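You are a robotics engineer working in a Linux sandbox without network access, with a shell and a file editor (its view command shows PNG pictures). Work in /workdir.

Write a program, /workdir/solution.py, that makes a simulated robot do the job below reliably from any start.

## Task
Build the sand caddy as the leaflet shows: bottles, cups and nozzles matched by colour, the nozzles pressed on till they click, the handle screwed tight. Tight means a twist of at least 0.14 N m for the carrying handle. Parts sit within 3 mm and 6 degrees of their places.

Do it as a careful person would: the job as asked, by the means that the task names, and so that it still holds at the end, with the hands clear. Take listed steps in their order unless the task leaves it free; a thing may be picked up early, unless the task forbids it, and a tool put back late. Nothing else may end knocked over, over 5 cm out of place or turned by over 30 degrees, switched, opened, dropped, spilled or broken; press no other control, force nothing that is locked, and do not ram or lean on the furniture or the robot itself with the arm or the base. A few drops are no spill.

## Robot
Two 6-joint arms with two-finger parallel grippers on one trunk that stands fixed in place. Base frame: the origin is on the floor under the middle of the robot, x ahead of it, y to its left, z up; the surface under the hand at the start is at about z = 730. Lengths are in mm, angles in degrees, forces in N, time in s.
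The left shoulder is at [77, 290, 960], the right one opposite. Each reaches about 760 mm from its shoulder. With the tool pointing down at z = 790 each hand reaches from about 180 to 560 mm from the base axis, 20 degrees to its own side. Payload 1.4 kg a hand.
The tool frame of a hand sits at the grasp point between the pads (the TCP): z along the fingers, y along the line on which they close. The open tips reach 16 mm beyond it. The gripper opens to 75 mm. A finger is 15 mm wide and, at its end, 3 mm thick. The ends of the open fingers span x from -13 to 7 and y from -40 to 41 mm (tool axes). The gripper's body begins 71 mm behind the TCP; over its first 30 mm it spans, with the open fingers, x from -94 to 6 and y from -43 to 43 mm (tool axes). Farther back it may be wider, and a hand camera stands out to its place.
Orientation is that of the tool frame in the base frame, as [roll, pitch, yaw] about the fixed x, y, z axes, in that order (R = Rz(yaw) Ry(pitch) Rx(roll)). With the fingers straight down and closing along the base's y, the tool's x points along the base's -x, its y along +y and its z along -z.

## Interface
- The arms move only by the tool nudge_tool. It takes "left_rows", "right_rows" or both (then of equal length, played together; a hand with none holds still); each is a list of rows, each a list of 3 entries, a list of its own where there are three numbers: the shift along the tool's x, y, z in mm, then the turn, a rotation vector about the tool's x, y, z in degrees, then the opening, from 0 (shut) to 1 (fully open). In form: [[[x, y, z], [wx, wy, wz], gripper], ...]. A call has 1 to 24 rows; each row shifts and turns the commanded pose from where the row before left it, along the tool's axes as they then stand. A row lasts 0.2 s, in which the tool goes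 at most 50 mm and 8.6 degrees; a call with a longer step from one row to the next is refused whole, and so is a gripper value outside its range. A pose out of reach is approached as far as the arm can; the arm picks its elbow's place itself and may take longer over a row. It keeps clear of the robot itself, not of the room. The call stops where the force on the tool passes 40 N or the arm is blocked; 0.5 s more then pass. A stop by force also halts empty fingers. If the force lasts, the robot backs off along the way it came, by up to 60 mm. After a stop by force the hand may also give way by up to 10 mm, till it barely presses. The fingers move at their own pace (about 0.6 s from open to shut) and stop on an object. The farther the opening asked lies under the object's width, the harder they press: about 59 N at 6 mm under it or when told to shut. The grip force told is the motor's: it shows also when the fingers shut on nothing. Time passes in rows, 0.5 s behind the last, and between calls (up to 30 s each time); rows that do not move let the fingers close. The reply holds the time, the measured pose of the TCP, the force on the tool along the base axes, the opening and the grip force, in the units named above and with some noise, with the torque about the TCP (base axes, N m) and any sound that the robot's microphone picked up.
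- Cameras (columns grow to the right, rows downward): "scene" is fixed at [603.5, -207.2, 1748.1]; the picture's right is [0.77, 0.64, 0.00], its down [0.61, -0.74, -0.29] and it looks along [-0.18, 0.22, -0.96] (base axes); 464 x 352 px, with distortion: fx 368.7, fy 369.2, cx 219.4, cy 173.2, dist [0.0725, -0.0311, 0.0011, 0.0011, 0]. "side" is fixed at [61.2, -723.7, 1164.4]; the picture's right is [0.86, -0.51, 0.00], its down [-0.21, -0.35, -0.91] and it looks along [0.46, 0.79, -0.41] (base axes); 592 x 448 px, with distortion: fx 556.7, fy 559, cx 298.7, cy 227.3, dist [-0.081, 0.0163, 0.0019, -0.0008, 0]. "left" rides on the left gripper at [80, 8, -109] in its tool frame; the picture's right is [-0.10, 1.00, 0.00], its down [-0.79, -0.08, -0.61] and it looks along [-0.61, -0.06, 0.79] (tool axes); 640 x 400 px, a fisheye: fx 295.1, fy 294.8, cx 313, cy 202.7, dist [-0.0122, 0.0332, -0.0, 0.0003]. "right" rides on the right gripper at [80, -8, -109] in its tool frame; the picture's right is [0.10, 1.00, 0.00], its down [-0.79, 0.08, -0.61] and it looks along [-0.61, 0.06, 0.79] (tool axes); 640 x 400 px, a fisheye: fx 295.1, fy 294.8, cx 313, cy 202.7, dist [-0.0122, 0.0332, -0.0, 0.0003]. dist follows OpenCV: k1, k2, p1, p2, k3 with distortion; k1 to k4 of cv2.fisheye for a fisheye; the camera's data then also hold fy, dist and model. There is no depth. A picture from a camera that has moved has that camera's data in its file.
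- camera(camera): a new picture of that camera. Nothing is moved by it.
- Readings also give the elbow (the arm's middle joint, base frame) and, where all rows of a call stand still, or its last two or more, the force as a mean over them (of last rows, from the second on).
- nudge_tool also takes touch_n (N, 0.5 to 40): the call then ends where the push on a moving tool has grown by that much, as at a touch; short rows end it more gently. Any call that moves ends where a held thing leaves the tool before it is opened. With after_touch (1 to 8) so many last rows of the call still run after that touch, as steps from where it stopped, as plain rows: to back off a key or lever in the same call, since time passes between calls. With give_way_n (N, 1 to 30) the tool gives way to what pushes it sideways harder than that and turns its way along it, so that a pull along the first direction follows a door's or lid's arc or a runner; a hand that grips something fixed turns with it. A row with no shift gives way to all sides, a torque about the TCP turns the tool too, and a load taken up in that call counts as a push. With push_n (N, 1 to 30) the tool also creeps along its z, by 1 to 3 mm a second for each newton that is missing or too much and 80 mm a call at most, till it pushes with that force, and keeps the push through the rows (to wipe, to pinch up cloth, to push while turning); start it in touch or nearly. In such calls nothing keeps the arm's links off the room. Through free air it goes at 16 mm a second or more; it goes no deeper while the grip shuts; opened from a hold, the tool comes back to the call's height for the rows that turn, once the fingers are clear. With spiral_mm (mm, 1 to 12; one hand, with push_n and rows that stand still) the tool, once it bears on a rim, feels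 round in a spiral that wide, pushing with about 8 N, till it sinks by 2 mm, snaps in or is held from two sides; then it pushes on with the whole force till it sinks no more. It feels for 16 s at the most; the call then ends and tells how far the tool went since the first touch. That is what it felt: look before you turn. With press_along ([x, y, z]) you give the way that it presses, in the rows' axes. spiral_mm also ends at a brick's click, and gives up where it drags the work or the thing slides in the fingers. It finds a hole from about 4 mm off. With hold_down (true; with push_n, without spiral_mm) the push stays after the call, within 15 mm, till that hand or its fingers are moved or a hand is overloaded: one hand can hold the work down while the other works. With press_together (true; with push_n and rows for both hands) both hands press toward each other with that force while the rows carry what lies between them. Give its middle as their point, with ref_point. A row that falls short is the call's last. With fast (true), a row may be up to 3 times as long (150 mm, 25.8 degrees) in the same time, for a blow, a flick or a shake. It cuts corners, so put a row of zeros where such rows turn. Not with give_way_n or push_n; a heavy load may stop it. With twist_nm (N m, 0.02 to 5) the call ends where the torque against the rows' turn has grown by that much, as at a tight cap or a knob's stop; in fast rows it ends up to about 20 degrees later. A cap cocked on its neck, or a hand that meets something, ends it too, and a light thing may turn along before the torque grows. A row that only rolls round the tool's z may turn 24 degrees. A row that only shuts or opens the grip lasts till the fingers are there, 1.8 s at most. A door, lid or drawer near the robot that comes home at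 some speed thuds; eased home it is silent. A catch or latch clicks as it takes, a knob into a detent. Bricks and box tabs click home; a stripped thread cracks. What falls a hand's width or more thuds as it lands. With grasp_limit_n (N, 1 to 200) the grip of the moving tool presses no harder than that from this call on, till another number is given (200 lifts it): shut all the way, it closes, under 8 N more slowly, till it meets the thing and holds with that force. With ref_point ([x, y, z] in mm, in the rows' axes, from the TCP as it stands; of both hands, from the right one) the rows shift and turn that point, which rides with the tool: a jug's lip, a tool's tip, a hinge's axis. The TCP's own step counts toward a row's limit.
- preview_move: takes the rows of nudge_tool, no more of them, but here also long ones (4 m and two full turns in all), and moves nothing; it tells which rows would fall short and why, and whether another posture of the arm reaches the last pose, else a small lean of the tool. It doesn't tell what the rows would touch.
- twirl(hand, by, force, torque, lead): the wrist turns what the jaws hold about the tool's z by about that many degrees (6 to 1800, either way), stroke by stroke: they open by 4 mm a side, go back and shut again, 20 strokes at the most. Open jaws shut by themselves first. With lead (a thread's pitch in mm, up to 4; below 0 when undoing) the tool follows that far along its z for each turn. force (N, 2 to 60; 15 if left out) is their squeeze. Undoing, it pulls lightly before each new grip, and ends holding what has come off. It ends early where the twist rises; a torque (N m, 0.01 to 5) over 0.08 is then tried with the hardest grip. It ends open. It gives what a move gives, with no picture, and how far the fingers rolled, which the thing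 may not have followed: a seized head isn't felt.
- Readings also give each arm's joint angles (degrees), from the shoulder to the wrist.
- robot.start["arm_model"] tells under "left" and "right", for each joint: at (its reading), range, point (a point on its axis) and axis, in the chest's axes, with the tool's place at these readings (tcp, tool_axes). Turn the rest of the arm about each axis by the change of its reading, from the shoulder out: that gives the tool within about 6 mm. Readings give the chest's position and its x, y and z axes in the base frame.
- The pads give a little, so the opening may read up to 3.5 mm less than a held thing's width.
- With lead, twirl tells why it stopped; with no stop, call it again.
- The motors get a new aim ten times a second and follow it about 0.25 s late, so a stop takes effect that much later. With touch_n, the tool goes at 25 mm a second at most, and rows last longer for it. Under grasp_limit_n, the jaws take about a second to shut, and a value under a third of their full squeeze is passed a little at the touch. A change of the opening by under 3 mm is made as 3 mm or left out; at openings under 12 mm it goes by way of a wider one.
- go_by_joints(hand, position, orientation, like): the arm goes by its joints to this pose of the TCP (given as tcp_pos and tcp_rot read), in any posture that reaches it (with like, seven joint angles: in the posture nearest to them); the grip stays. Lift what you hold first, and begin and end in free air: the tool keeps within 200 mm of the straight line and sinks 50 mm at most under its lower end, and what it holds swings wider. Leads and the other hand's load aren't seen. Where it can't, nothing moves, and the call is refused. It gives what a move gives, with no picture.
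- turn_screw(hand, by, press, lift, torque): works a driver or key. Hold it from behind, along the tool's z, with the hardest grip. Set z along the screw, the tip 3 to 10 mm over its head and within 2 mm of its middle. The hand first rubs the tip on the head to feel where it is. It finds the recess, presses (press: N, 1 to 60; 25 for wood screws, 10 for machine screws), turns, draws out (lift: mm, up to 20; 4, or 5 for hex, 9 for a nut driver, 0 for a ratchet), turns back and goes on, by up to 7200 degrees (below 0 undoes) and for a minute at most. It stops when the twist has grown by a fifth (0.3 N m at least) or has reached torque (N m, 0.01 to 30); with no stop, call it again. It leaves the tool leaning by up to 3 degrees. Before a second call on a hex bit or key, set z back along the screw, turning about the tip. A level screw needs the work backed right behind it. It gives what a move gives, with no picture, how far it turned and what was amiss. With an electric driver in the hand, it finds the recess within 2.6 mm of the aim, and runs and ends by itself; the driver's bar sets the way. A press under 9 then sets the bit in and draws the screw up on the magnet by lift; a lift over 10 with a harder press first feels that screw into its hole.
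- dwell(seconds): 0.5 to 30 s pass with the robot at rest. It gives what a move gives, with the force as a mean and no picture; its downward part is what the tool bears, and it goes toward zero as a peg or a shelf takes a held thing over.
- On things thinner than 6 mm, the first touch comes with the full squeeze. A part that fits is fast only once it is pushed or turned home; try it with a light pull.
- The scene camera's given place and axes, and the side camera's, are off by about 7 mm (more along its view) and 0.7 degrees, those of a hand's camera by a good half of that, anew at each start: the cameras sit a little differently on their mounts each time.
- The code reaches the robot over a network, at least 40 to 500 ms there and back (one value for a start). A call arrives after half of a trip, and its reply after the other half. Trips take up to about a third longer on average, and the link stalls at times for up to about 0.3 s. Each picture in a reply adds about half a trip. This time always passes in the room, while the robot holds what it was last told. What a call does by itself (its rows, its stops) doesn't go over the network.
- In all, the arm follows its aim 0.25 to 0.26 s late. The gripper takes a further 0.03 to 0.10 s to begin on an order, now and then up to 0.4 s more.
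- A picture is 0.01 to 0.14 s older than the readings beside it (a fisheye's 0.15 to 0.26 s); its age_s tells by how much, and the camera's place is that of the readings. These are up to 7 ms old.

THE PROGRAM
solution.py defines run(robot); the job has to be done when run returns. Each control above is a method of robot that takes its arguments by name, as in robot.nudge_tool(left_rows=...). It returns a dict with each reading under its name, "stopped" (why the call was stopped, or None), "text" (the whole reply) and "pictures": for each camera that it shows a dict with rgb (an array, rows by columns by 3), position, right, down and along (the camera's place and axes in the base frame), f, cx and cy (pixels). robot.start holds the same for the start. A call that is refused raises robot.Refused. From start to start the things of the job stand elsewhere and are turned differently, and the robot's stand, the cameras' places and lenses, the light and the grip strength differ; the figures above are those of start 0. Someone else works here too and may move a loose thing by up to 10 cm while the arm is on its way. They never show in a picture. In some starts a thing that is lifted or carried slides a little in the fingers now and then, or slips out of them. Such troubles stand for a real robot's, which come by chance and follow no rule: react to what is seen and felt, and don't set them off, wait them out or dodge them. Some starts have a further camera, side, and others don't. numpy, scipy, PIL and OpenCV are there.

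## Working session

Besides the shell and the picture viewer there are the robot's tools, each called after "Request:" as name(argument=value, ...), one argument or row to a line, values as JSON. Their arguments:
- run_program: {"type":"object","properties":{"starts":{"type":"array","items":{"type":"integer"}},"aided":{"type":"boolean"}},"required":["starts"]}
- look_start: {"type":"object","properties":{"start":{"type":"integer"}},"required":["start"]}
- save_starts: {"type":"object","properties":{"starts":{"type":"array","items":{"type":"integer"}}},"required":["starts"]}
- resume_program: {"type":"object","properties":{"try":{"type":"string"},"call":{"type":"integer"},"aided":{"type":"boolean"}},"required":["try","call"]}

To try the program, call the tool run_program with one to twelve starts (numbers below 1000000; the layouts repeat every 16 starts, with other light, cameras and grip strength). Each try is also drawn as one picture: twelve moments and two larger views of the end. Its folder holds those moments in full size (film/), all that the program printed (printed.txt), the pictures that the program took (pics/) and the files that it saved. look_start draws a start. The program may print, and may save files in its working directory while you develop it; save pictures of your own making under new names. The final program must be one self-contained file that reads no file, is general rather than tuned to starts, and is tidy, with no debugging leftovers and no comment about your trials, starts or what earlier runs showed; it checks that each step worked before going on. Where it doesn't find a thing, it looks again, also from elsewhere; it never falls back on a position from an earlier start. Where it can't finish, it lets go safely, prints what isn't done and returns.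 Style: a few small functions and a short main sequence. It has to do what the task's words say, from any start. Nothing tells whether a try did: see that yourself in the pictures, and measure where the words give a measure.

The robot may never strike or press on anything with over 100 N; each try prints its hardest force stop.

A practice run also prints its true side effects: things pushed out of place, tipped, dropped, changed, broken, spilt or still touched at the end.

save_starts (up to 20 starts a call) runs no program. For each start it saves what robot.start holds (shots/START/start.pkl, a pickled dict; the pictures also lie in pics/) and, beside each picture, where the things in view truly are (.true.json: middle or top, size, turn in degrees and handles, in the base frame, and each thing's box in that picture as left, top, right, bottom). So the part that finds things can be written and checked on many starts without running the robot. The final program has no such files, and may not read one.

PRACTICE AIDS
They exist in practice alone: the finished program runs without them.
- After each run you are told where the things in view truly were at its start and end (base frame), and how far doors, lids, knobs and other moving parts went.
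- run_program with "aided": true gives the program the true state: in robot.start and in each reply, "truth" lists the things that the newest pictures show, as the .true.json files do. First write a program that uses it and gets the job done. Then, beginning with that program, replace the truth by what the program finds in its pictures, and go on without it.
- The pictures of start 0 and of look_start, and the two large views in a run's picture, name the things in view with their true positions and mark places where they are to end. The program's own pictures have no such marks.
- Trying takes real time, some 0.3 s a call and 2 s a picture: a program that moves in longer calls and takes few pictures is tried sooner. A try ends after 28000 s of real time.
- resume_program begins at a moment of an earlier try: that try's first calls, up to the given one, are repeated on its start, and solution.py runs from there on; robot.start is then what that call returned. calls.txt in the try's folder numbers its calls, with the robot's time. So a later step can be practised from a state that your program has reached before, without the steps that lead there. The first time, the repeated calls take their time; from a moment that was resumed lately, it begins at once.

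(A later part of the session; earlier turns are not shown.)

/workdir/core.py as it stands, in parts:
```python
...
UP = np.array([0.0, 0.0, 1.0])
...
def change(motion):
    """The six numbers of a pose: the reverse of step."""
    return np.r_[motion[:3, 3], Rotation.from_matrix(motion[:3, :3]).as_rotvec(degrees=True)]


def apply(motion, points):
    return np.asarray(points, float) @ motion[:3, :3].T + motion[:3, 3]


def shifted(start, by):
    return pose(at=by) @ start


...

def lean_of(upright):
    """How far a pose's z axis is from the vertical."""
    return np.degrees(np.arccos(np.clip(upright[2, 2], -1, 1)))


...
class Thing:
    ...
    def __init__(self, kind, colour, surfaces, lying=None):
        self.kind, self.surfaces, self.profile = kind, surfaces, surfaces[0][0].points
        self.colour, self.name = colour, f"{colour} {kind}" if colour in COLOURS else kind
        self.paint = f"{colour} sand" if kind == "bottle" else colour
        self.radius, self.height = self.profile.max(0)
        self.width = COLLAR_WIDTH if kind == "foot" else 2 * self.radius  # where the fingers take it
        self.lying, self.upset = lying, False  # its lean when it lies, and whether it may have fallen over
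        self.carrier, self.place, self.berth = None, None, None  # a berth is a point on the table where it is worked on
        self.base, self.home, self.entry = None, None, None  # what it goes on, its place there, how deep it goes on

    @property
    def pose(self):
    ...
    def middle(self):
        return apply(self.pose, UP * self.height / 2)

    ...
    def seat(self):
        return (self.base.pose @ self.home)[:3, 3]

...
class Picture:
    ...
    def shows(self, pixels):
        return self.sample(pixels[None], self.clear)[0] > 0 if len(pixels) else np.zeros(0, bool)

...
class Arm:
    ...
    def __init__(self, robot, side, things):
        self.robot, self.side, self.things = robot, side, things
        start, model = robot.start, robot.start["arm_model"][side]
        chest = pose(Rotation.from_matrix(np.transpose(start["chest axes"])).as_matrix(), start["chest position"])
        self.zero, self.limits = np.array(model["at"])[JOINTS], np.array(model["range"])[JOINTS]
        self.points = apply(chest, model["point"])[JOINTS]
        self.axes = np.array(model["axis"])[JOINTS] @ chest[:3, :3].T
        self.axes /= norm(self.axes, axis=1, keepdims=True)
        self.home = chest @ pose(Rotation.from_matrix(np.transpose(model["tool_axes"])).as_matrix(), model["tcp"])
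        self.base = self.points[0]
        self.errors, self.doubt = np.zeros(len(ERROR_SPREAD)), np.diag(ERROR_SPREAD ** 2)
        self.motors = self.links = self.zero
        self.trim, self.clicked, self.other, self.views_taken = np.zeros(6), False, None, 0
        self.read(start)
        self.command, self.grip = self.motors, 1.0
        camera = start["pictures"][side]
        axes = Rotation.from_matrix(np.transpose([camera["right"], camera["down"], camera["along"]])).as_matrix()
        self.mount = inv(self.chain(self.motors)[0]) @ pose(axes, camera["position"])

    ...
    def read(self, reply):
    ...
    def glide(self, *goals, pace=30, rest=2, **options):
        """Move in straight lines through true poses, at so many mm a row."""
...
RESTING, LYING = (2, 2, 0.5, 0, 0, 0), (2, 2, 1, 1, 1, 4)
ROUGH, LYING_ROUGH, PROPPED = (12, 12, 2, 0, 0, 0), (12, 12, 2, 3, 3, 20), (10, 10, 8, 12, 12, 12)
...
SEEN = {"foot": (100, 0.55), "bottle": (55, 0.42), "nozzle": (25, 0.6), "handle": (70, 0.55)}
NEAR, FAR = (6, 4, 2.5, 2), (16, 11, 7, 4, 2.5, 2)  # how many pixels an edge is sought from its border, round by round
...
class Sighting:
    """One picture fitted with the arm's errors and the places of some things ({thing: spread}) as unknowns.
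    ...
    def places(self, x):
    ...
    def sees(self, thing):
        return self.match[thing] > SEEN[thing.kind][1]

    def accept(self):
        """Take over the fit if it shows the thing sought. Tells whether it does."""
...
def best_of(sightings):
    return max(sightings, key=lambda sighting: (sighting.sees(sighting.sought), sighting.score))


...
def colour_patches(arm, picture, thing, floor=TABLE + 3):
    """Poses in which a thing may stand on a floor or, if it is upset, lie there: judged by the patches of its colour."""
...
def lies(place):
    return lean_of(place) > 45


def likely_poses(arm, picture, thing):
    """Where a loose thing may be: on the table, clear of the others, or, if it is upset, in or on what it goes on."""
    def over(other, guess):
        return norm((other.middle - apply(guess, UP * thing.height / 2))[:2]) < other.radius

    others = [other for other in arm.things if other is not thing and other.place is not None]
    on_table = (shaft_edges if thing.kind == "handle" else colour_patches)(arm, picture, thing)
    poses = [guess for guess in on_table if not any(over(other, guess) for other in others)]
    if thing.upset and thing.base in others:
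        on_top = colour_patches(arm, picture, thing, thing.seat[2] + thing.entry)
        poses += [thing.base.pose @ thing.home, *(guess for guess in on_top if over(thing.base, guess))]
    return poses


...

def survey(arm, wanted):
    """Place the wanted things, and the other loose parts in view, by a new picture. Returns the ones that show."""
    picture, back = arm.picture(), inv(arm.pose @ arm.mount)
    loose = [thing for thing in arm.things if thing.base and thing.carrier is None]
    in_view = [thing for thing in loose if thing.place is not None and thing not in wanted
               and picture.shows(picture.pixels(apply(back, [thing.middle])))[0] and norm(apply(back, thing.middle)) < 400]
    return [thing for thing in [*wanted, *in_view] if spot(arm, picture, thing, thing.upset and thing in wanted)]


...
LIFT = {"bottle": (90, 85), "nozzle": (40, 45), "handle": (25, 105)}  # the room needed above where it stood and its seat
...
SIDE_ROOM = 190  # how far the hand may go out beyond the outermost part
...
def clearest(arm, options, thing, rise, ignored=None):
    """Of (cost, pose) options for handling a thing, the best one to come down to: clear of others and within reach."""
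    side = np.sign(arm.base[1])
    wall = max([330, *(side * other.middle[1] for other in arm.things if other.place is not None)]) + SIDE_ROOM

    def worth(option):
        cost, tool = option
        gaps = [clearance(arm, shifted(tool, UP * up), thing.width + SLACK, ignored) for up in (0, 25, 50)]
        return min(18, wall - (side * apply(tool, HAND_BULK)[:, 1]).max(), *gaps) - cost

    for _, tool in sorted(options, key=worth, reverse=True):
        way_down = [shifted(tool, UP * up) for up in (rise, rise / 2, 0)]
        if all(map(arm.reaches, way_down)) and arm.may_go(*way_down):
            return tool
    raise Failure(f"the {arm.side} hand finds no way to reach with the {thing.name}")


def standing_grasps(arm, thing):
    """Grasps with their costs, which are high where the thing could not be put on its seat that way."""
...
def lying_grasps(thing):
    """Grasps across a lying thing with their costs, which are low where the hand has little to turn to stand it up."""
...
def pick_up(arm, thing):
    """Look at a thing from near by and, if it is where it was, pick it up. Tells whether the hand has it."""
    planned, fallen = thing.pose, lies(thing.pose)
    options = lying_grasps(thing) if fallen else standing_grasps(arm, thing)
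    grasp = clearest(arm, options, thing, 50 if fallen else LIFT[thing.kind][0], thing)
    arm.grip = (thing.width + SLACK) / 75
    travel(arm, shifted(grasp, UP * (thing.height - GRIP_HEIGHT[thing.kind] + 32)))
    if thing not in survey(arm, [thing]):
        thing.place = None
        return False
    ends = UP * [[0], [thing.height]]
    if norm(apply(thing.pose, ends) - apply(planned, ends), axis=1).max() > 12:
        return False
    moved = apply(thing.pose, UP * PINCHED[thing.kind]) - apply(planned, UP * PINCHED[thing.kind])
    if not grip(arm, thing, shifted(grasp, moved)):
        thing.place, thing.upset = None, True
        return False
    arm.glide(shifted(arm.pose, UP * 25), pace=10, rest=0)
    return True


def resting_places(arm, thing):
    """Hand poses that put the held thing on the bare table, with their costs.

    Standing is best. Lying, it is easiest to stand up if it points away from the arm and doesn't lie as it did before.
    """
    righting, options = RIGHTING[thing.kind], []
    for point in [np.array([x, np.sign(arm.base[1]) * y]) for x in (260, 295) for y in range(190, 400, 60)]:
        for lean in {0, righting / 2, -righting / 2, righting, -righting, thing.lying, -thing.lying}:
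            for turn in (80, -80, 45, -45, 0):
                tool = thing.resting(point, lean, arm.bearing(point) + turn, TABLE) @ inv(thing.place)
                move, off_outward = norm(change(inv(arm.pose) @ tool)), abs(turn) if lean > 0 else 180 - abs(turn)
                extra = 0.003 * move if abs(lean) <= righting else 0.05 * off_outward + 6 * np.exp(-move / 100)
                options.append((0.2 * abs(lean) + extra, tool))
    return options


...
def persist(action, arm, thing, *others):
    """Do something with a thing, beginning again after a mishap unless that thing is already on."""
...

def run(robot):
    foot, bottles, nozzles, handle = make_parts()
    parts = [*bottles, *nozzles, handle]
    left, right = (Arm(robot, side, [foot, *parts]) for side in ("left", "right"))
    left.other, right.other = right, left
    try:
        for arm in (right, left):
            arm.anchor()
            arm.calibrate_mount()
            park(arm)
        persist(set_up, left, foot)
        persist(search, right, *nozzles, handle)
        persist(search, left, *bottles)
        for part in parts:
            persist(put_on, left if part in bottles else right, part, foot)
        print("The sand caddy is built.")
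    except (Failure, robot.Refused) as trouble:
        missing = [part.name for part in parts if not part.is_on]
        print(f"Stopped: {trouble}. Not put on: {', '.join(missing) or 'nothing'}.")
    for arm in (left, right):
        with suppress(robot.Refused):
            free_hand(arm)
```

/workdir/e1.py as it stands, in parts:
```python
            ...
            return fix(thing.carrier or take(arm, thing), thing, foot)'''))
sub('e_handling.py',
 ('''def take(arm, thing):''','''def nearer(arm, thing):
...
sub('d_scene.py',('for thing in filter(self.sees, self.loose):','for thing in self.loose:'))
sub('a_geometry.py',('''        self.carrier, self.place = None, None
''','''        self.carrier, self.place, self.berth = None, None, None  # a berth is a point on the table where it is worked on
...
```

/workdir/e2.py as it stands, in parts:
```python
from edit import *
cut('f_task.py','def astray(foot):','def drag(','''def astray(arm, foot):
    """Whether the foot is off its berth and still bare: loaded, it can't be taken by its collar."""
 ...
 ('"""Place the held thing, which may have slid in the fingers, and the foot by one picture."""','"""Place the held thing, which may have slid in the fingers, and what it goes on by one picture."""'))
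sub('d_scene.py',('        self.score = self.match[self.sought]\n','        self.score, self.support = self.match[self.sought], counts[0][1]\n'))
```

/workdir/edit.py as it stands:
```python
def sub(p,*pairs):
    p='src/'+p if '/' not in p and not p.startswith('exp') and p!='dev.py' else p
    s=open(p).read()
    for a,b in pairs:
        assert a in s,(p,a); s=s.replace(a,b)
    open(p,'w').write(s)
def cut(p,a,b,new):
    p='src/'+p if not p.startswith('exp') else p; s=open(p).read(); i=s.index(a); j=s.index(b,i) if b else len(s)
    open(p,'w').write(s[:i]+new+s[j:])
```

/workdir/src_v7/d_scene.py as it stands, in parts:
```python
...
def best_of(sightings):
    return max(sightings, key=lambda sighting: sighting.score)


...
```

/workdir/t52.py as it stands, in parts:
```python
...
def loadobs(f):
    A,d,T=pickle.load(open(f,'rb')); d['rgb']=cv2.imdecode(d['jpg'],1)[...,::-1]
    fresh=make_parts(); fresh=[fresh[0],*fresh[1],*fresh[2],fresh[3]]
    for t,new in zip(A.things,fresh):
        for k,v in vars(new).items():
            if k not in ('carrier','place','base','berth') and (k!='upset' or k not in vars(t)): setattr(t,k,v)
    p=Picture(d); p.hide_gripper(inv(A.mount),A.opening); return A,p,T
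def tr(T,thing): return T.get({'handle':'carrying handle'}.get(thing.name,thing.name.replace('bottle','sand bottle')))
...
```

View /workdir/pics/m.png

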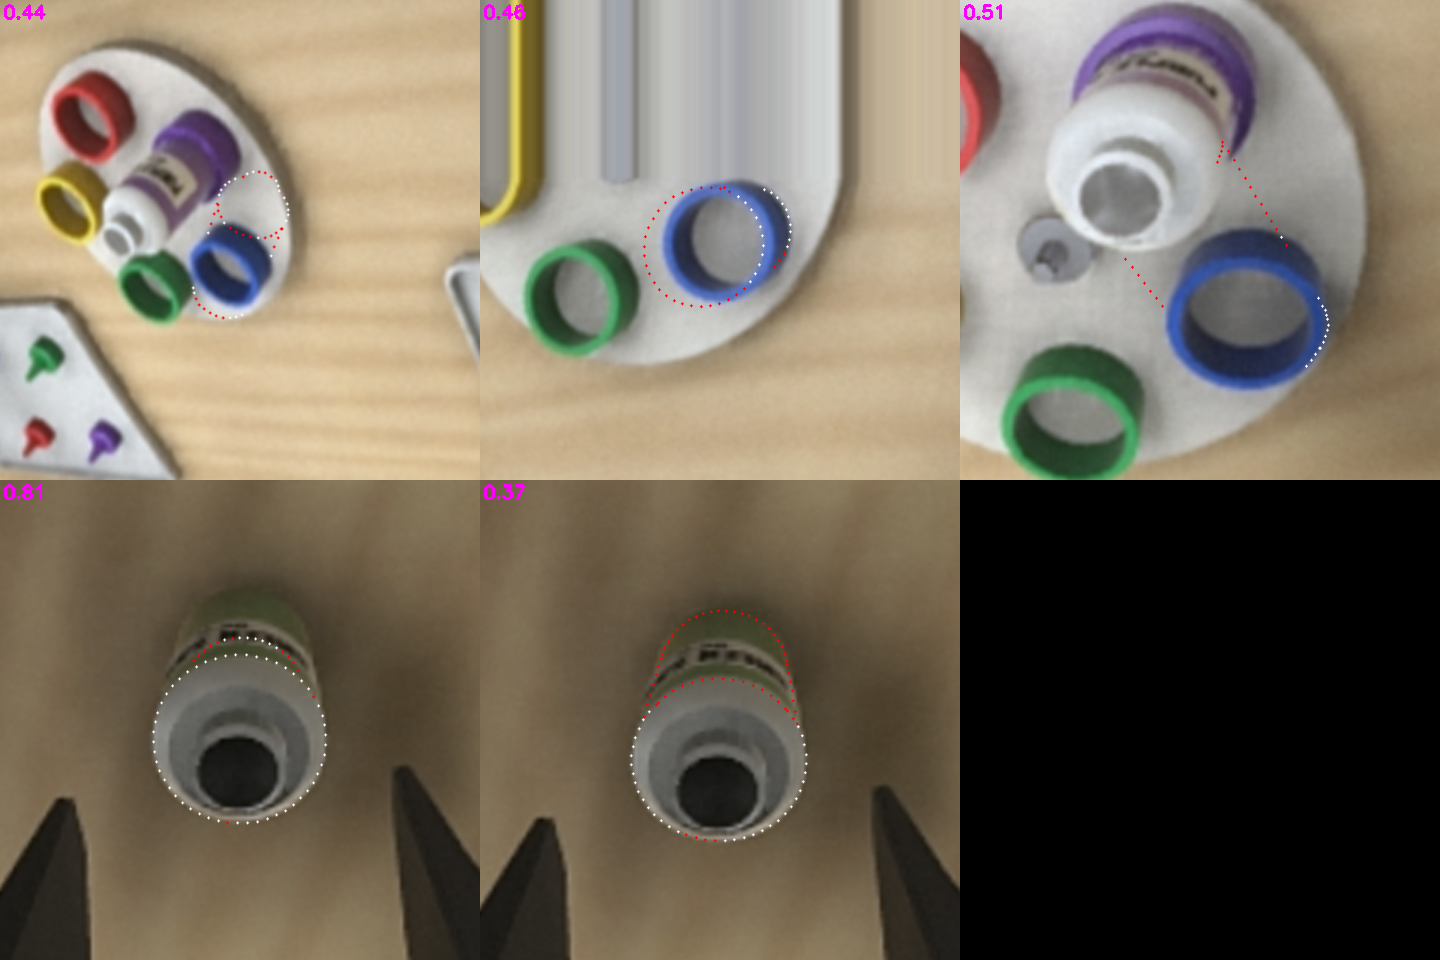

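```bash
cd /workdir && python3 - <<'EOF'
from edit import *
cut('d_scene.py','def likely_poses(','def survey(','''def over(other, thing, place):
    return norm((other.middle - apply(place, UP * thing.height / 2))[:2]) < other.radius


def rough_sightings(arm, picture, thing, guesses):
    return [Sighting(arm, picture, {thing: LYING_ROUGH if lies(guess) else ROUGH}, FAR, guess) for guess in guesses]


def odd_sightings(arm, picture, thing, plain):
    """Fits of a fallen thing in or on what it goes on, or propped up. Being unlikely, they need more points to count."""
    on_top = [thing.base.pose @ thing.home, *colour_patches(arm, picture, thing, thing.seat[2] + thing.entry)]
    odd = rough_sightings(arm, picture, thing, [guess for guess in on_top if over(thing.base, thing, guess)])
    for sighting in plain[:1] + sorted(plain[1:] + odd, key=lambda sighting: -sighting.score)[:3]:
        place = sighting.places(sighting.x)[thing]
        if lies(place) or over(thing.base, thing, place):
            odd.append(Sighting(arm, picture, {thing: PROPPED}, FAR, place))
    for sighting in odd:
        sighting.match[thing] *= sighting.support / (sighting.support + 0.2 * SEEN[thing.kind][0])
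        sighting.score = sighting.match[thing]
    return odd


def spot(arm, picture, thing, thorough=False):
    """Place a loose thing by a picture: where it was, or else anywhere. Tells whether it shows.

    A lying thing can have a standing one's outline, so a thorough look weighs all poses, the known one favoured.
    """
    sightings = []
    if thing.place is not None:
        sightings.append(Sighting(arm, picture, {thing: LYING if lies(thing.place) else RESTING}, FAR))
        if sightings[0].sees(thing):
            sightings[0].score += 0.1
            if not thorough or sightings[0].score > 1:
                return sightings[0].accept()
    others = [other for other in arm.things if other is not thing and other.place is not None]
    guesses = (shaft_edges if thing.kind == "handle" else colour_patches)(arm, picture, thing)
    sightings += rough_sightings(arm, picture, thing, [at for at in guesses if not any(over(other, thing, at) for other in others)])
    if thorough and thing.base in others:
        sightings += odd_sightings(arm, picture, thing, sightings)
    return bool(sightings) and best_of(sightings).accept()


''')
sub('d_scene.py',('''    return max(sightings, key=lambda sighting: (sighting.sees(sighting.sought), sighting.score))
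''','''    return max(sightings, key=lambda sighting: sighting.score)
'''))
sub('a_geometry.py',('''        self.base, self.home, self.entry = None, None, None  # what it goes on, its place there, how deep it goes on
''','''        self.base, self.home, self.entry = None, None, None  # what it goes on, its place there, how deep it goes on
        self.tried = []  # the grasps that were tried since it was last held
'''))
sub('e_handling.py',('''    options = lying_grasps(thing) if fallen else standing_grasps(arm, thing)
    grasp = clearest(arm, options, thing, 50 if fallen else LIFT[thing.kind][0], thing)
''','''    options = [(cost + max([0, *(4 * nearness(tool, tried, 30) for tried in thing.tried)]), tool)
               for cost, tool in (lying_grasps(thing) if fallen else standing_grasps(arm, thing))]
    grasp = clearest(arm, options, thing, 50 if fallen else LIFT[thing.kind][0], thing)
    thing.tried.append(grasp)
'''),
('''    arm.glide(shifted(arm.pose, UP * 25), pace=10, rest=0)
''','''    thing.tried.clear()
    arm.glide(shifted(arm.pose, UP * 25), pace=10, rest=0)
'''),
('''                move, off_outward = norm(change(inv(arm.pose) @ tool)), abs(turn) if lean > 0 else 180 - abs(turn)
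                extra = 0.003 * move if abs(lean) <= righting else 0.05 * off_outward + 6 * np.exp(-move / 100)
''','''                same, off_outward = nearness(arm.pose, tool, 100), abs(turn) if lean > 0 else 180 - abs(turn)
                extra = -same if abs(lean) <= righting else 6 * same + 0.05 * off_outward
'''),
('''    side = np.sign(arm.base[1])
    wall = max([330, *(side * other.middle[1] for other in arm.things if other.place is not None)]) + SIDE_ROOM

''','''    side, wall = np.sign(arm.base[1]), arm.outermost + SIDE_ROOM

'''))
sub('a_geometry.py',('''def lean_of(''','''def nearness(one, other, scale):
    """How alike two poses are: 1 if they are the same, falling off over so many mm and degrees."""
    return np.exp(-norm(change(inv(one) @ other)) / scale)


def lean_of('''))
sub('c_arm.py',('''        self.read(start)
''','''        self.outermost = 330  # how far out on its side the table is known to be free
        self.read(start)
'''))
sub('f_task.py',('''        persist(search, right, *nozzles, handle)
        persist(search, left, *bottles)
''','''        find_parts(left, right, bottles, [*nozzles, handle])
'''),
('''def run(robot):''','''def find_parts(left, right, left_parts, right_parts):
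    """Find the parts, each by the arm on its likely side, and note how far out they stand."""
    persist(search, right, *right_parts)
    persist(search, left, *left_parts)
    for arm in (left, right):
        arm.outermost = max(arm.outermost, *(np.sign(arm.base[1]) * part.middle[1] for part in left_parts + right_parts))


def run(robot):'''))
EOF
python3 build.py; awk 'length>140{print FILENAME": "FNR": "length}' core.py; python3 -m pyflakes core.py 2>/dev/null
sed -i 's/    p=Picture(d); p.hide_gripper(inv(A.mount),A.opening); return A,p,T/    for a in (A,A.other): a.outermost=getattr(a,"outermost",420)\n    p=Picture(d); p.hide_gripper(inv(A.mount),A.opening); return A,p,T/' t52.py
export OMP_NUM_THREADS=1; (python3 t52.py 059_start31008 "yellow bottle" 210 300; python3 t52.py 062_start8005 "blue bottle" 170 200;  python3 t52.py 062_start8009 "green bottle" 275 277) | cut -c1-110 > /tmp/o1 & python3 t52.py 059_start31014 "purple bottle" 116 240 | cut -c1-110 > /tmp/o2; wait; cat /tmp/o1 /tmp/o2
```

```text
213 left ----- level 0.14 propped 0.00 n=18 False true [498.0, 492.0, 753.0] 104 1.5s
216 left ----- level 0.17 propped 0.00 n=17 False true [498.0, 492.0, 753.0] 104 1.5s
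219 left ----- level 0.68 propped 0.00 n=30 (array([509., 482., 745.]), 103) true [498.0, 492.0, 753.0] 104 2.
224 left known level 0.48 propped 0.00 n=32 (array([506., 483., 752.]), 103) true [498.0, 492.0, 753.0] 104 2.
228 left ----- level 0.60 propped 0.00 n=30 (array([509., 481., 749.]), 102) true [498.0, 492.0, 753.0] 104 2.
233 left known level 0.39 propped 0.00 n=32 False true [498.0, 492.0, 753.0] 104 3.1s
237 left ----- level 0.69 propped 0.00 n=30 (array([509., 482., 750.]), 104) true [498.0, 492.0, 753.0] 104 2.
242 left known level 0.45 propped 0.00 n=45 (array([504., 487., 753.]), 103) true [498.0, 492.0, 753.0] 104 4.
246 left ----- level 0.18 propped 0.00 n=30 False true [498.0, 492.0, 753.0] 104 2.4s
249 left ----- level 0.17 propped 0.00 n=18 False true [498.0, 492.0, 753.0] 104 1.5s
252 left ----- level 0.14 propped 0.00 n=17 False true [498.0, 492.0, 753.0] 104 1.4s
255 left ----- level 0.71 propped 0.00 n=30 (array([515., 468., 750.]), 91) true [498.0, 492.0, 753.0] 104 2.3
260 left known level 0.28 propped 0.00 n=19 False true [498.0, 492.0, 753.0] 104 1.6s
264 left ----- level 0.61 propped 0.00 n=30 (array([508., 481., 749.]), 102) true [498.0, 492.0, 753.0] 104 2.
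269 left known level 0.39 propped 0.00 n=45 False true [498.0, 492.0, 753.0] 104 4.1s
273 left ----- level 0.66 propped 0.00 n=30 (array([509., 482., 750.]), 104) true [498.0, 492.0, 753.0] 104 2.
278 left known level 0.50 propped 0.00 n=45 (array([506., 484., 752.]), 103) true [498.0, 492.0, 753.0] 104 4.
282 left ----- level 0.15 propped 0.00 n=30 False true [498.0, 492.0, 753.0] 104 2.4s
285 left ----- level 0.17 propped 0.00 n=18 False true [498.0, 492.0, 753.0] 104 1.5s
288 left ----- level 0.16 propped 0.00 n=17 False true [498.0, 492.0, 753.0] 104 1.4s
291 left ----- level 0.77 propped 0.00 n=30 (array([514., 469., 750.]), 88) true [498.0, 492.0, 753.0] 104 2.3
296 left known level 0.27 propped 0.00 n=19 False true [498.0, 492.0, 753.0] 104 1.6s
300 left ----- level 0.60 propped 0.00 n=30 (array([509., 482., 749.]), 102) true [498.0, 492.0, 753.0] 104 2.
173 left ----- level 0.21 propped 0.00 n=26 False true [248.0, 357.0, 747.0] 90 2.0s
176 left ----- level 0.28 propped 0.00 n=30 False true [248.0, 357.0, 747.0] 90 2.3s
179 left ----- level 0.22 propped 0.00 n=11 False true [248.0, 357.0, 747.0] 90 0.9s
182 left ----- level 0.36 propped 0.00 n=43 False true [248.0, 357.0, 747.0] 90 3.5s
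186 left known level 0.33 propped 0.00 n=27 False true [248.0, 357.0, 747.0] 90 2.3s
189 left ----- level 0.32 propped 0.00 n=17 False true [248.0, 357.0, 747.0] 90 1.4s
193 left known level 0.37 propped 0.00 n=29 False true [248.0, 357.0, 747.0] 90 2.4s
197 left known level 0.34 propped 0.00 n=42 False true [248.0, 357.0, 747.0] 90 3.3s
200 left ----- level 0.74 propped 0.00 n=43 (array([272., 354., 749.]), 89) true [248.0, 357.0, 747.0] 90 3.2s
276 left known level 0.37 propped 0.00 n=5 False true [253.0, 213.0, 768.0] 0 0.2s
119 left ----- level 0.19 propped 0.00 n=13 False true [299.0, 63.0, 800.0] 0 1.0s
122 left ----- level 0.53 propped 0.00 n=31 (array([299.,  71., 800.]), 0) true [299.0, 63.0, 800.0] 0 2.7s
125 left ----- level 0.58 propped 0.00 n=17 (array([298.,  75., 803.]), 1) true [299.0, 63.0, 800.0] 0 1.4s
129 left known level 0.67 propped 0.00 n=41 (array([299.,  71., 802.]), 2) true [299.0, 63.0, 800.0] 0 3.9s
132 left ----- level 0.55 propped 0.00 n=39 (array([300.,  71., 799.]), 1) true [299.0, 63.0, 800.0] 0 3.5s
135 left ----- level 0.00 propped 0.00 n=17 False true [299.0, 63.0, 800.0] 0 1.3s
138 left ----- level 0.25 propped 0.00 n=25 False true [299.0, 63.0, 800.0] 0 2.2s
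141 left ----- level 0.21 propped 0.00 n=13 False true [299.0, 63.0, 800.0] 0 1.0s
144 left ----- level 0.59 propped 0.00 n=31 (array([299.,  71., 801.]), 0) true [299.0, 63.0, 800.0] 0 2.6s
147 left ----- level 0.55 propped 0.00 n=17 (array([299.,  73., 801.]), 0) true [299.0, 63.0, 800.0] 0 1.4s
151 right ----- level 0.10 propped 0.00 n=31 False true [299.0, 63.0, 800.0] 0 2.4s
154 right ----- level 0.34 propped 0.00 n=26 False true [299.0, 63.0, 800.0] 0 1.9s
159 left known level 0.64 propped 0.00 n=54 (array([299.,  72., 801.]), 0) true [299.0, 63.0, 800.0] 0 4.5s
162 left ----- level 0.20 propped 0.00 n=26 False true [299.0, 63.0, 800.0] 0 2.1s
165 left ----- level 0.00 propped 0.00 n=17 False true [299.0, 63.0, 800.0] 0 1.2s
168 left ----- level 0.28 propped 0.00 n=26 False true [299.0, 63.0, 800.0] 0 2.1s
171 left ----- level 0.14 propped 0.00 n=12 False true [299.0, 63.0, 800.0] 0 0.9s
174 left ----- level 0.54 propped 0.00 n=31 (array([299.,  71., 800.]), 0) true [299.0, 63.0, 800.0] 0 2.6s
177 left ----- level 0.59 propped 0.00 n=17 (array([299.,  73., 801.]), 0) true [299.0, 63.0, 800.0] 0 1.5s
181 right ----- level 0.23 propped 0.00 n=13 False true [299.0, 63.0, 800.0] 0 1.0s
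184 right ----- level 0.30 propped 0.00 n=25 False true [299.0, 63.0, 800.0] 0 2.1s
187 right ----- level 0.07 propped 0.00 n=12 False true [299.0, 63.0, 800.0] 0 1.0s
190 right ----- level 0.29 propped 0.00 n=4 False true [299.0, 63.0, 800.0] 0 0.3s
193 right ----- level 0.00 propped 0.00 n=31 False true [299.0, 63.0, 800.0] 0 2.4s
196 right ----- level 0.39 propped 0.00 n=26 False true [299.0, 63.0, 800.0] 0 2.0s
200 left ----- level 0.62 propped 0.00 n=37 (array([299.,  72., 800.]), 0) true [299.0, 63.0, 800.0] 0 3.0s
203 left ----- level 0.00 propped 0.00 n=17 False true [299.0, 63.0, 800.0] 0 1.2s
206 left ----- level 0.31 propped 0.00 n=26 False true [299.0, 63.0, 800.0] 0 2.0s
209 left ----- level 0.25 propped 0.00 n=12 False true [299.0, 63.0, 800.0] 0 0.8s
212 left ----- level 0.53 propped 0.00 n=31 (array([299.,  71., 801.]), 0) true [299.0, 63.0, 800.0] 0 2.4s
215 left ----- level 0.60 propped 0.00 n=17 (array([300.,  74., 803.]), 1) true [299.0, 63.0, 800.0] 0 1.3s
219 right ----- level 0.25 propped 0.00 n=13 False true [299.0, 63.0, 800.0] 0 1.0s
222 right ----- level 0.30 propped 0.00 n=25 False true [299.0, 63.0, 800.0] 0 2.0s
225 right ----- level 0.07 propped 0.00 n=12 False true [299.0, 63.0, 800.0] 0 0.9s
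228 right ----- level 0.29 propped 0.00 n=4 False true [299.0, 63.0, 800.0] 0 0.3s
233 left known level 0.66 propped 0.00 n=50 (array([298.,  72., 803.]), 1) true [299.0, 63.0, 800.0] 0 4.4s
236 left ----- level 0.50 propped 0.00 n=25 (array([301.,  63., 786.]), 2) true [299.0, 63.0, 800.0] 0 2.0s
239 left ----- level 0.00 propped 0.00 n=17 False true [299.0, 63.0, 800.0] 0 1.2s
```

```bash
cd /workdir && cp core.py core_v9.py && cat solution.py
```

```text
import sys; sys.path.insert(0,'/workdir'); from chaos2 import run
```

Request:
run_program(
  starts=[8002,8005,8010,8011,8012,8013,8014,8015],
  aided=true,
)

```text
start 8002: the program ran to its end; ended at 658 s after 379 calls; force stops 0; side effects: none; picture: runs/063_start8002/film.png
truly, at the start (base frame, mm): caddy foot middle [474.0, 110.0, 747.0], turned -103.0 degrees; red sand bottle middle [499.0, 322.0, 772.0], turned -139.0 degrees; yellow sand bottle middle [495.0, 510.0, 772.0], turned -64.0 degrees; green sand bottle middle [499.0, 416.0, 772.0], turned -89.0 degrees; blue sand bottle middle [438.0, 436.0, 772.0], turned -85.0 degrees; purple sand bottle middle [414.0, 369.0, 772.0], turned -64.0 degrees; red nozzle middle [501.0, -143.0, 749.0], turned -91.0 degrees; yellow nozzle middle [414.0, -229.0, 749.0], turned -91.0 degrees; green nozzle middle [417.0, -59.0, 749.0], turned -91.0 degrees; blue nozzle middle [417.0, -143.0, 749.0], turned -91.0 degrees; purple nozzle middle [500.0, -58.0, 749.0], turned -91.0 degrees; carrying handle middle [500.0, -238.0, 812.0], turned -91.0 degrees; bottle tray middle [457.0, 416.0, 737.0], turned -89.0 degrees; nozzle tray middle [461.0, -148.0, 738.0], turned -91.0 degrees; caddy leaflet middle [711.0, 130.0, 863.0], turned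 -91.0 degrees
truly, at the end (base frame, mm): caddy foot middle [320.0, 58.0, 747.0], turned -102.0 degrees; red sand bottle middle [265.0, 71.0, 782.0], turned 169.0 degrees; yellow sand bottle middle [291.0, 11.0, 782.0], turned -126.0 degrees; green sand bottle middle [357.0, 17.0, 782.0], turned -167.0 degrees; blue sand bottle middle [371.0, 81.0, 782.0], turned -120.0 degrees; purple sand bottle middle [314.0, 115.0, 782.0], turned 26.0 degrees; red nozzle middle [497.0, -148.0, 749.0], turned -88.0 degrees; yellow nozzle middle [414.0, -238.0, 749.0], turned -88.0 degrees; green nozzle middle [409.0, -68.0, 749.0], turned -88.0 degrees; blue nozzle middle [413.0, -152.0, 749.0], turned -88.0 degrees; purple nozzle middle [492.0, -63.0, 749.0], turned -88.0 degrees; carrying handle middle [500.0, -243.0, 812.0], turned -88.0 degrees; nozzle tray middle [457.0, -154.0, 738.0], turned -88.0 degrees; bottle tray middle [457.0, 416.0, 737.0], turned -89.0 degrees; caddy leaflet middle [711.0, 130.0, 863.0], turned -91.0 degrees
Trying again: the purple bottle has slipped
Trying again: the green bottle has slipped
Trying again: the yellow bottle has slipped
ended at purple nozzle

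start 8005: the program ran to its end; ended at 1002 s after 507 calls; force stops 0; side effects: none; picture: runs/063_start8005/film.png
truly, at the start (base frame, mm): caddy foot middle [443.0, -34.0, 747.0], turned -80.0 degrees; red sand bottle middle [507.0, 167.0, 772.0], turned -139.0 degrees; yellow sand bottle middle [505.0, 355.0, 772.0], turned -64.0 degrees; green sand bottle middle [508.0, 261.0, 772.0], turned -89.0 degrees; blue sand bottle middle [339.0, 346.0, 768.0], turned 129.0 degrees; purple sand bottle middle [423.0, 214.0, 772.0], turned -64.0 degrees; red nozzle middle [505.0, -325.0, 749.0], turned -93.0 degrees; yellow nozzle middle [414.0, -407.0, 749.0], turned -93.0 degrees; green nozzle middle [425.0, -237.0, 749.0], turned -93.0 degrees; blue nozzle middle [421.0, -321.0, 749.0], turned -93.0 degrees; purple nozzle middle [508.0, -240.0, 749.0], turned -93.0 degrees; carrying handle middle [500.0, -420.0, 812.0], turned -93.0 degrees; bottle tray middle [466.0, 261.0, 737.0], turned -89.0 degrees; nozzle tray middle [465.0, -328.0, 738.0], turned -93.0 degrees; caddy leaflet middle [682.0, -4.0, 863.0], turned -88.0 degrees
truly, at the end (base frame, mm): caddy foot middle [320.0, -20.0, 747.0], turned -86.0 degrees; red sand bottle middle [263.0, -23.0, 782.0], turned -40.0 degrees; yellow sand bottle middle [307.0, -73.0, 782.0], turned -126.0 degrees; green sand bottle middle [367.0, -49.0, 782.0], turned -31.0 degrees; blue sand bottle middle [363.0, 16.0, 782.0], turned -2.0 degrees; purple sand bottle middle [298.0, 33.0, 782.0], turned 152.0 degrees; red nozzle middle [505.0, -325.0, 749.0], turned -93.0 degrees; yellow nozzle middle [414.0, -407.0, 749.0], turned -93.0 degrees; green nozzle middle [425.0, -237.0, 749.0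], turned -93.0 degrees; blue nozzle middle [421.0, -321.0, 749.0], turned -93.0 degrees; purple nozzle middle [508.0, -240.0, 749.0], turned -93.0 degrees; carrying handle middle [500.0, -420.0, 812.0], turned -93.0 degrees; nozzle tray middle [465.0, -328.0, 738.0], turned -93.0 degrees; bottle tray middle [466.0, 261.0, 737.0], turned -89.0 degrees; caddy leaflet middle [682.0, -4.0, 863.0], turned -88.0 degrees; batik mat middle [680.0, -342.0, 754.0], its own corners [[761.0, -301.0, 731.0], [679.0, -440.0, 733.0], [738.0, -390.0, 754.0], [622.0, -274.0, 731.0]], 22% lying open
Trying again: the purple bottle has slipped
Trying again: the blue bottle has slipped
Trying again: the green bottle has slipped
ended at purple nozzle

start 8010: the program ran to its end; ended at 535 s after 364 calls; force stops 0; side effects: none; picture: runs/063_start8010/film.png
truly, at the start (base frame, mm): caddy foot middle [482.0, 63.0, 747.0], turned -88.0 degrees; red sand bottle middle [502.0, 217.0, 772.0], turned -141.0 degrees; yellow sand bottle middle [505.0, 404.0, 772.0], turned -66.0 degrees; green sand bottle middle [505.0, 310.0, 772.0], turned -91.0 degrees; blue sand bottle middle [223.0, 341.0, 768.0], turned 93.0 degrees; purple sand bottle middle [418.0, 266.0, 772.0], turned -66.0 degrees; red nozzle middle [500.0, -277.0, 749.0], turned -94.0 degrees; yellow nozzle middle [408.0, -358.0, 749.0], turned -94.0 degrees; green nozzle middle [420.0, -188.0, 749.0], turned -94.0 degrees; blue nozzle middle [416.0, -272.0, 749.0], turned -94.0 degrees; purple nozzle middle [503.0, -192.0, 749.0], turned -94.0 degrees; carrying handle middle [494.0, -371.0, 812.0], turned -94.0 degrees; nozzle tray middle [460.0, -279.0, 738.0], turned -94.0 degrees; bottle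 tray middle [463.0, 311.0, 737.0], turned -91.0 degrees
truly, at the end (base frame, mm): caddy foot middle [314.0, 32.0, 747.0], turned -83.0 degrees; red sand bottle middle [259.0, 26.0, 782.0], turned 156.0 degrees; yellow sand bottle middle [303.0, -23.0, 782.0], turned -131.0 degrees; green sand bottle middle [362.0, 5.0, 782.0], turned -136.0 degrees; blue sand bottle middle [356.0, 69.0, 782.0], turned 82.0 degrees; purple sand bottle middle [291.0, 84.0, 782.0], turned -103.0 degrees; red nozzle middle [500.0, -277.0, 749.0], turned -94.0 degrees; yellow nozzle middle [408.0, -358.0, 749.0], turned -94.0 degrees; green nozzle middle [420.0, -188.0, 749.0], turned -94.0 degrees; blue nozzle middle [416.0, -272.0, 749.0], turned -94.0 degrees; purple nozzle middle [503.0, -192.0, 749.0], turned -94.0 degrees; carrying handle middle [494.0, -371.0, 812.0], turned -94.0 degrees; nozzle tray middle [460.0, -279.0, 738.0], turned -94.0 degrees; bottle tray middle [463.0, 311.0, 737.0], turned -91.0 degrees; batik mat middle [681.0, -292.0, 754.0], its own corners [[761.0, -251.0, 731.0], [679.0, -390.0, 733.0], [738.0, -340.0, 754.0], [622.0, -224.0, 731.0]], 22% lying open
Trying again: the purple bottle has slipped
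Trying again: the green bottle has slipped
Trying again: the yellow bottle has slipped
ended at purple nozzle

start 8011: the program ran to its end; ended at 608 s after 418 calls; force stops 0; side effects: none; picture: runs/063_start8011/film.png
truly, at the start (base frame, mm): caddy foot middle [492.0, 79.0, 747.0], turned 44.0 degrees; red sand bottle middle [548.0, 270.0, 772.0], turned -136.0 degrees; yellow sand bottle middle [535.0, 458.0, 772.0], turned -61.0 degrees; green sand bottle middle [543.0, 364.0, 772.0], turned -86.0 degrees; blue sand bottle middle [353.0, 439.0, 768.0], turned 173.0 degrees; purple sand bottle middle [461.0, 312.0, 772.0], turned -61.0 degrees; red nozzle middle [554.0, -197.0, 749.0], turned -87.0 degrees; yellow nozzle middle [473.0, -288.0, 749.0], turned -87.0 degrees; green nozzle middle [464.0, -118.0, 749.0], turned -87.0 degrees; blue nozzle middle [470.0, -202.0, 749.0], turned -87.0 degrees; purple nozzle middle [547.0, -112.0, 749.0], turned -87.0 degrees; carrying handle middle [559.0, -292.0, 812.0], turned -87.0 degrees; nozzle tray middle [514.0, -204.0, 738.0], turned -87.0 degrees; bottle tray middle [501.0, 361.0, 737.0], turned -86.0 degrees; batik mat middle [731.0, -242.0, 754.0], its own corners [[811.0, -201.0, 731.0], [729.0, -340.0, 733.0], [788.0, -290.0, 754.0], [672.0, -174.0, 731.0]], 22% lying open
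truly, at the end (base frame, mm): caddy foot middle [324.0, 38.0, 747.0], turned 52.0 degrees; red sand bottle middle [368.0, 3.0, 782.0], turned 143.0 degrees; yellow sand bottle middle [370.0, 69.0, 782.0], turned -162.0 degrees; green sand bottle middle [308.0, 92.0, 782.0], turned -154.0 degrees; blue sand bottle middle [267.0, 40.0, 782.0], turned -6.0 degrees; purple sand bottle middle [305.0, -15.0, 782.0], turned -116.0 degrees; red nozzle middle [554.0, -197.0, 749.0], turned -87.0 degrees; yellow nozzle middle [473.0, -288.0, 749.0], turned -87.0 degrees; green nozzle middle [464.0, -118.0, 749.0], turned -87.0 degrees; blue nozzle middle [470.0, -202.0, 749.0], turned -87.0 degrees; purple nozzle middle [547.0, -112.0, 749.0], turned -87.0 degrees; carrying handle middle [559.0, -292.0, 812.0], turned -87.0 degrees; nozzle tray middle [514.0, -204.0, 738.0], turned -87.0 degrees; caddy leaflet middle [748.0, 67.0, 863.0], turned -90.0 degrees; bottle tray middle [502.0, 361.0, 737.0], turned -86.0 degrees; batik mat middle [731.0, -242.0, 754.0], its own corners [[811.0, -201.0, 731.0], [729.0, -340.0, 733.0], [788.0, -290.0, 754.0], [672.0, -174.0, 731.0]], 22% lying open
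Trying again: the purple bottle has slipped
Trying again: the blue bottle has slipped
Trying again: the yellow bottle has slipped
ended at purple nozzle

start 8012: the program ran to its end; ended at 928 s after 486 calls; force stops 0; side effects: none; picture: runs/063_start8012/film.png
truly, at the start (base frame, mm): caddy foot middle [465.0, 28.0, 747.0], turned -9.0 degrees; red sand bottle middle [503.0, 234.0, 772.0], turned -141.0 degrees; yellow sand bottle middle [507.0, 422.0, 772.0], turned -66.0 degrees; green sand bottle middle [507.0, 328.0, 772.0], turned -91.0 degrees; blue sand bottle middle [418.0, 366.0, 772.0], turned -143.0 degrees; purple sand bottle middle [420.0, 283.0, 772.0], turned -66.0 degrees; red nozzle middle [495.0, -277.0, 749.0], turned -92.0 degrees; yellow nozzle middle [406.0, -361.0, 749.0], turned -92.0 degrees; green nozzle middle [413.0, -191.0, 749.0], turned -92.0 degrees; blue nozzle middle [411.0, -275.0, 749.0], turned -92.0 degrees; purple nozzle middle [496.0, -192.0, 749.0], turned -92.0 degrees; carrying handle middle [492.0, -372.0, 812.0], turned -92.0 degrees; bottle tray middle [465.0, 329.0, 737.0], turned -91.0 degrees; caddy leaflet middle [680.0, 50.0, 863.0], turned -89.0 degrees; nozzle tray middle [455.0, -281.0, 738.0], turned -92.0 degrees
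truly, at the end (base frame, mm): caddy foot middle [302.0, 19.0, 747.0], turned 4.0 degrees; red sand bottle middle [503.0, 234.0, 772.0], turned -141.0 degrees; yellow sand bottle middle [440.0, 154.0, 747.0], turned -114.0 degrees; green sand bottle middle [332.0, 66.0, 782.0], turned -136.0 degrees; blue sand bottle middle [266.0, 62.0, 782.0], turned 119.0 degrees; purple sand bottle middle [251.0, -3.0, 782.0], turned 77.0 degrees; red nozzle middle [495.0, -277.0, 749.0], turned -92.0 degrees; yellow nozzle middle [406.0, -361.0, 749.0], turned -92.0 degrees; green nozzle middle [413.0, -191.0, 749.0], turned -92.0 degrees; blue nozzle middle [411.0, -275.0, 749.0], turned -92.0 degrees; purple nozzle middle [496.0, -192.0, 749.0], turned -92.0 degrees; carrying handle middle [492.0, -372.0, 812.0], turned -92.0 degrees; nozzle tray middle [455.0, -281.0, 738.0], turned -92.0 degrees; bottle tray middle [465.0, 329.0, 737.0], turned -91.0 degrees; batik mat middle [681.0, -292.0, 754.0], its own corners [[761.0, -251.0, 731.0], [679.0, -390.0, 733.0], [738.0, -340.0, 754.0], [622.0, -224.0, 731.0]], 22% lying open
Trying again: the purple bottle has slipped
Trying again: the green bottle has slipped
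Trying again: the yellow bottle has slipped
Trying again: the yellow bottle could not be taken
Trying again: the yellow bottle could not be taken
ended at yellow bottle

start 8013: the program ran to its end; ended at 731 s after 442 calls; force stops 0; side effects: none; picture: runs/063_start8013/film.png
truly, at the start (base frame, mm): caddy foot middle [446.0, -69.0, 747.0], turned 55.0 degrees; red sand bottle middle [501.0, 116.0, 772.0], turned -140.0 degrees; yellow sand bottle middle [500.0, 304.0, 772.0], turned -65.0 degrees; green sand bottle middle [503.0, 210.0, 772.0], turned -90.0 degrees; blue sand bottle middle [352.0, 256.0, 768.0], turned 27.0 degrees; purple sand bottle middle [417.0, 164.0, 772.0], turned -65.0 degrees; red nozzle middle [487.0, -366.0, 749.0], turned -88.0 degrees; yellow nozzle middle [404.0, -455.0, 749.0], turned -88.0 degrees; green nozzle middle [399.0, -286.0, 749.0], turned -88.0 degrees; blue nozzle middle [403.0, -369.0, 749.0], turned -88.0 degrees; purple nozzle middle [482.0, -281.0, 749.0], turned -88.0 degrees; carrying handle middle [490.0, -461.0, 812.0], turned -88.0 degrees; bottle tray middle [461.0, 210.0, 737.0], turned -90.0 degrees; nozzle tray middle [447.0, -372.0, 738.0], turned -88.0 degrees
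truly, at the end (base frame, mm): caddy foot middle [314.0, -33.0, 747.0], turned 56.0 degrees; red sand bottle middle [361.0, -64.0, 782.0], turned 172.0 degrees; yellow sand bottle middle [359.0, 1.0, 782.0], turned -105.0 degrees; green sand bottle middle [295.0, 20.0, 782.0], turned -128.0 degrees; blue sand bottle middle [258.0, -35.0, 782.0], turned 46.0 degrees; purple sand bottle middle [297.0, -87.0, 782.0], turned 23.0 degrees; red nozzle middle [487.0, -366.0, 749.0], turned -88.0 degrees; yellow nozzle middle [404.0, -455.0, 749.0], turned -88.0 degrees; green nozzle middle [399.0, -286.0, 749.0], turned -88.0 degrees; blue nozzle middle [403.0, -369.0, 749.0], turned -88.0 degrees; purple nozzle middle [482.0, -281.0, 749.0], turned -88.0 degrees; carrying handle middle [490.0, -461.0, 812.0], turned -88.0 degrees; nozzle tray middle [447.0, -372.0, 738.0], turned -88.0 degrees; bottle tray middle [461.0, 210.0, 737.0], turned -90.0 degrees; caddy leaflet middle [713.0, -56.0, 863.0], turned -86.0 degrees; batik mat middle [680.0, -392.0, 754.0], its own corners [[761.0, -351.0, 731.0], [679.0, -490.0, 733.0], [738.0, -440.0, 754.0], [622.0, -324.0, 731.0]], 22% lying open
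Trying again: the purple bottle has slipped
Trying again: the blue bottle has slipped
Trying again: the blue bottle has slipped
Trying again: the green bottle has slipped
ended at purple nozzle

start 8014: the program ran to its end; ended at 699 s after 448 calls; force stops 1, the hardest at 40 N; side effects: none; picture: runs/063_start8014/film.png
truly, at the start (base frame, mm): caddy foot middle [449.0, -41.0, 747.0], turned 151.0 degrees; red sand bottle middle [503.0, 157.0, 772.0], turned -140.0 degrees; yellow sand bottle middle [505.0, 345.0, 772.0], turned -65.0 degrees; green sand bottle middle [506.0, 251.0, 772.0], turned -90.0 degrees; blue sand bottle middle [227.0, 301.0, 768.0], turned -118.0 degrees; purple sand bottle middle [420.0, 206.0, 772.0], turned -65.0 degrees; red nozzle middle [489.0, -320.0, 749.0], turned -88.0 degrees; yellow nozzle middle [406.0, -410.0, 749.0], turned -88.0 degrees; green nozzle middle [401.0, -240.0, 749.0], turned -88.0 degrees; blue nozzle middle [405.0, -324.0, 749.0], turned -88.0 degrees; purple nozzle middle [483.0, -235.0, 749.0], turned -88.0 degrees; carrying handle middle [492.0, -415.0, 812.0], turned -88.0 degrees; nozzle tray middle [449.0, -327.0, 738.0], turned -88.0 degrees; bottle tray middle [464.0, 252.0, 737.0], turned -90.0 degrees; batik mat middle [680.0, -342.0, 754.0], its own corners [[761.0, -301.0, 731.0], [679.0, -440.0, 733.0], [738.0, -390.0, 754.0], [622.0, -274.0, 731.0]], 22% lying open
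truly, at the end (base frame, mm): caddy foot middle [319.0, -28.0, 747.0], turned 152.0 degrees; red sand bottle middle [345.0, 22.0, 782.0], turned 14.0 degrees; yellow sand bottle middle [279.0, 13.0, 782.0], turned -162.0 degrees; green sand bottle middle [267.0, -53.0, 782.0], turned -90.0 degrees; blue sand bottle middle [326.0, -84.0, 782.0], turned 107.0 degrees; purple sand bottle middle [375.0, -38.0, 782.0], turned -99.0 degrees; red nozzle middle [489.0, -320.0, 749.0], turned -88.0 degrees; yellow nozzle middle [406.0, -410.0, 749.0], turned -88.0 degrees; green nozzle middle [401.0, -240.0, 749.0], turned -88.0 degrees; blue nozzle middle [405.0, -324.0, 749.0], turned -88.0 degrees; purple nozzle middle [483.0, -235.0, 749.0], turned -88.0 degrees; carrying handle middle [492.0, -415.0, 812.0], turned -88.0 degrees; nozzle tray middle [449.0, -327.0, 738.0], turned -88.0 degrees; bottle tray middle [464.0, 252.0, 737.0], turned -90.0 degrees; caddy leaflet middle [695.0, -20.0, 863.0], turned -88.0 degrees; batik mat middle [680.0, -342.0, 754.0], its own corners [[761.0, -301.0, 731.0], [679.0, -440.0, 733.0], [738.0, -390.0, 754.0], [622.0, -274.0, 731.0]], 22% lying open
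Trying again: the green bottle has slipped
Trying again: the red bottle has slipped
ended at purple nozzle

start 8015: the program ran to its end; ended at 525 s after 365 calls; force stops 0; side effects: none; picture: runs/063_start8015/film.png
truly, at the start (base frame, mm): caddy foot middle [458.0, 30.0, 747.0], turned -95.0 degrees; red sand bottle middle [503.0, 227.0, 772.0], turned -140.0 degrees; yellow sand bottle middle [503.0, 415.0, 772.0], turned -65.0 degrees; green sand bottle middle [505.0, 321.0, 772.0], turned -90.0 degrees; blue sand bottle middle [285.0, 365.0, 768.0], turned 141.0 degrees; purple sand bottle middle [419.0, 275.0, 772.0], turned -65.0 degrees; red nozzle middle [483.0, -258.0, 749.0], turned -98.0 degrees; yellow nozzle middle [385.0, -332.0, 749.0], turned -98.0 degrees; green nozzle middle [410.0, -164.0, 749.0], turned -98.0 degrees; blue nozzle middle [399.0, -247.0, 749.0], turned -98.0 degrees; purple nozzle middle [492.0, -173.0, 749.0], turned -98.0 degrees; carrying handle middle [469.0, -352.0, 812.0], turned -98.0 degrees; bottle tray middle [463.0, 321.0, 737.0], turned -90.0 degrees; nozzle tray middle [442.0, -257.0, 738.0], turned -98.0 degrees; caddy leaflet middle [731.0, 48.0, 863.0], turned -100.0 degrees
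truly, at the end (base frame, mm): caddy foot middle [306.0, 23.0, 747.0], turned -93.0 degrees; red sand bottle middle [249.0, 26.0, 782.0], turned 172.0 degrees; yellow sand bottle middle [285.0, -28.0, 782.0], turned -137.0 degrees; green sand bottle middle [349.0, -12.0, 782.0], turned -141.0 degrees; blue sand bottle middle [353.0, 54.0, 782.0], turned 112.0 degrees; purple sand bottle middle [291.0, 78.0, 782.0], turned -106.0 degrees; red nozzle middle [483.0, -258.0, 749.0], turned -98.0 degrees; yellow nozzle middle [385.0, -332.0, 749.0], turned -98.0 degrees; green nozzle middle [410.0, -164.0, 749.0], turned -98.0 degrees; blue nozzle middle [399.0, -247.0, 749.0], turned -98.0 degrees; purple nozzle middle [492.0, -173.0, 749.0], turned -98.0 degrees; carrying handle middle [469.0, -352.0, 812.0], turned -98.0 degrees; nozzle tray middle [442.0, -257.0, 738.0], turned -98.0 degrees; bottle tray middle [463.0, 321.0, 737.0], turned -90.0 degrees
Trying again: the blue bottle has slipped
Trying again: the red bottle has slipped
ended at purple nozzle
```

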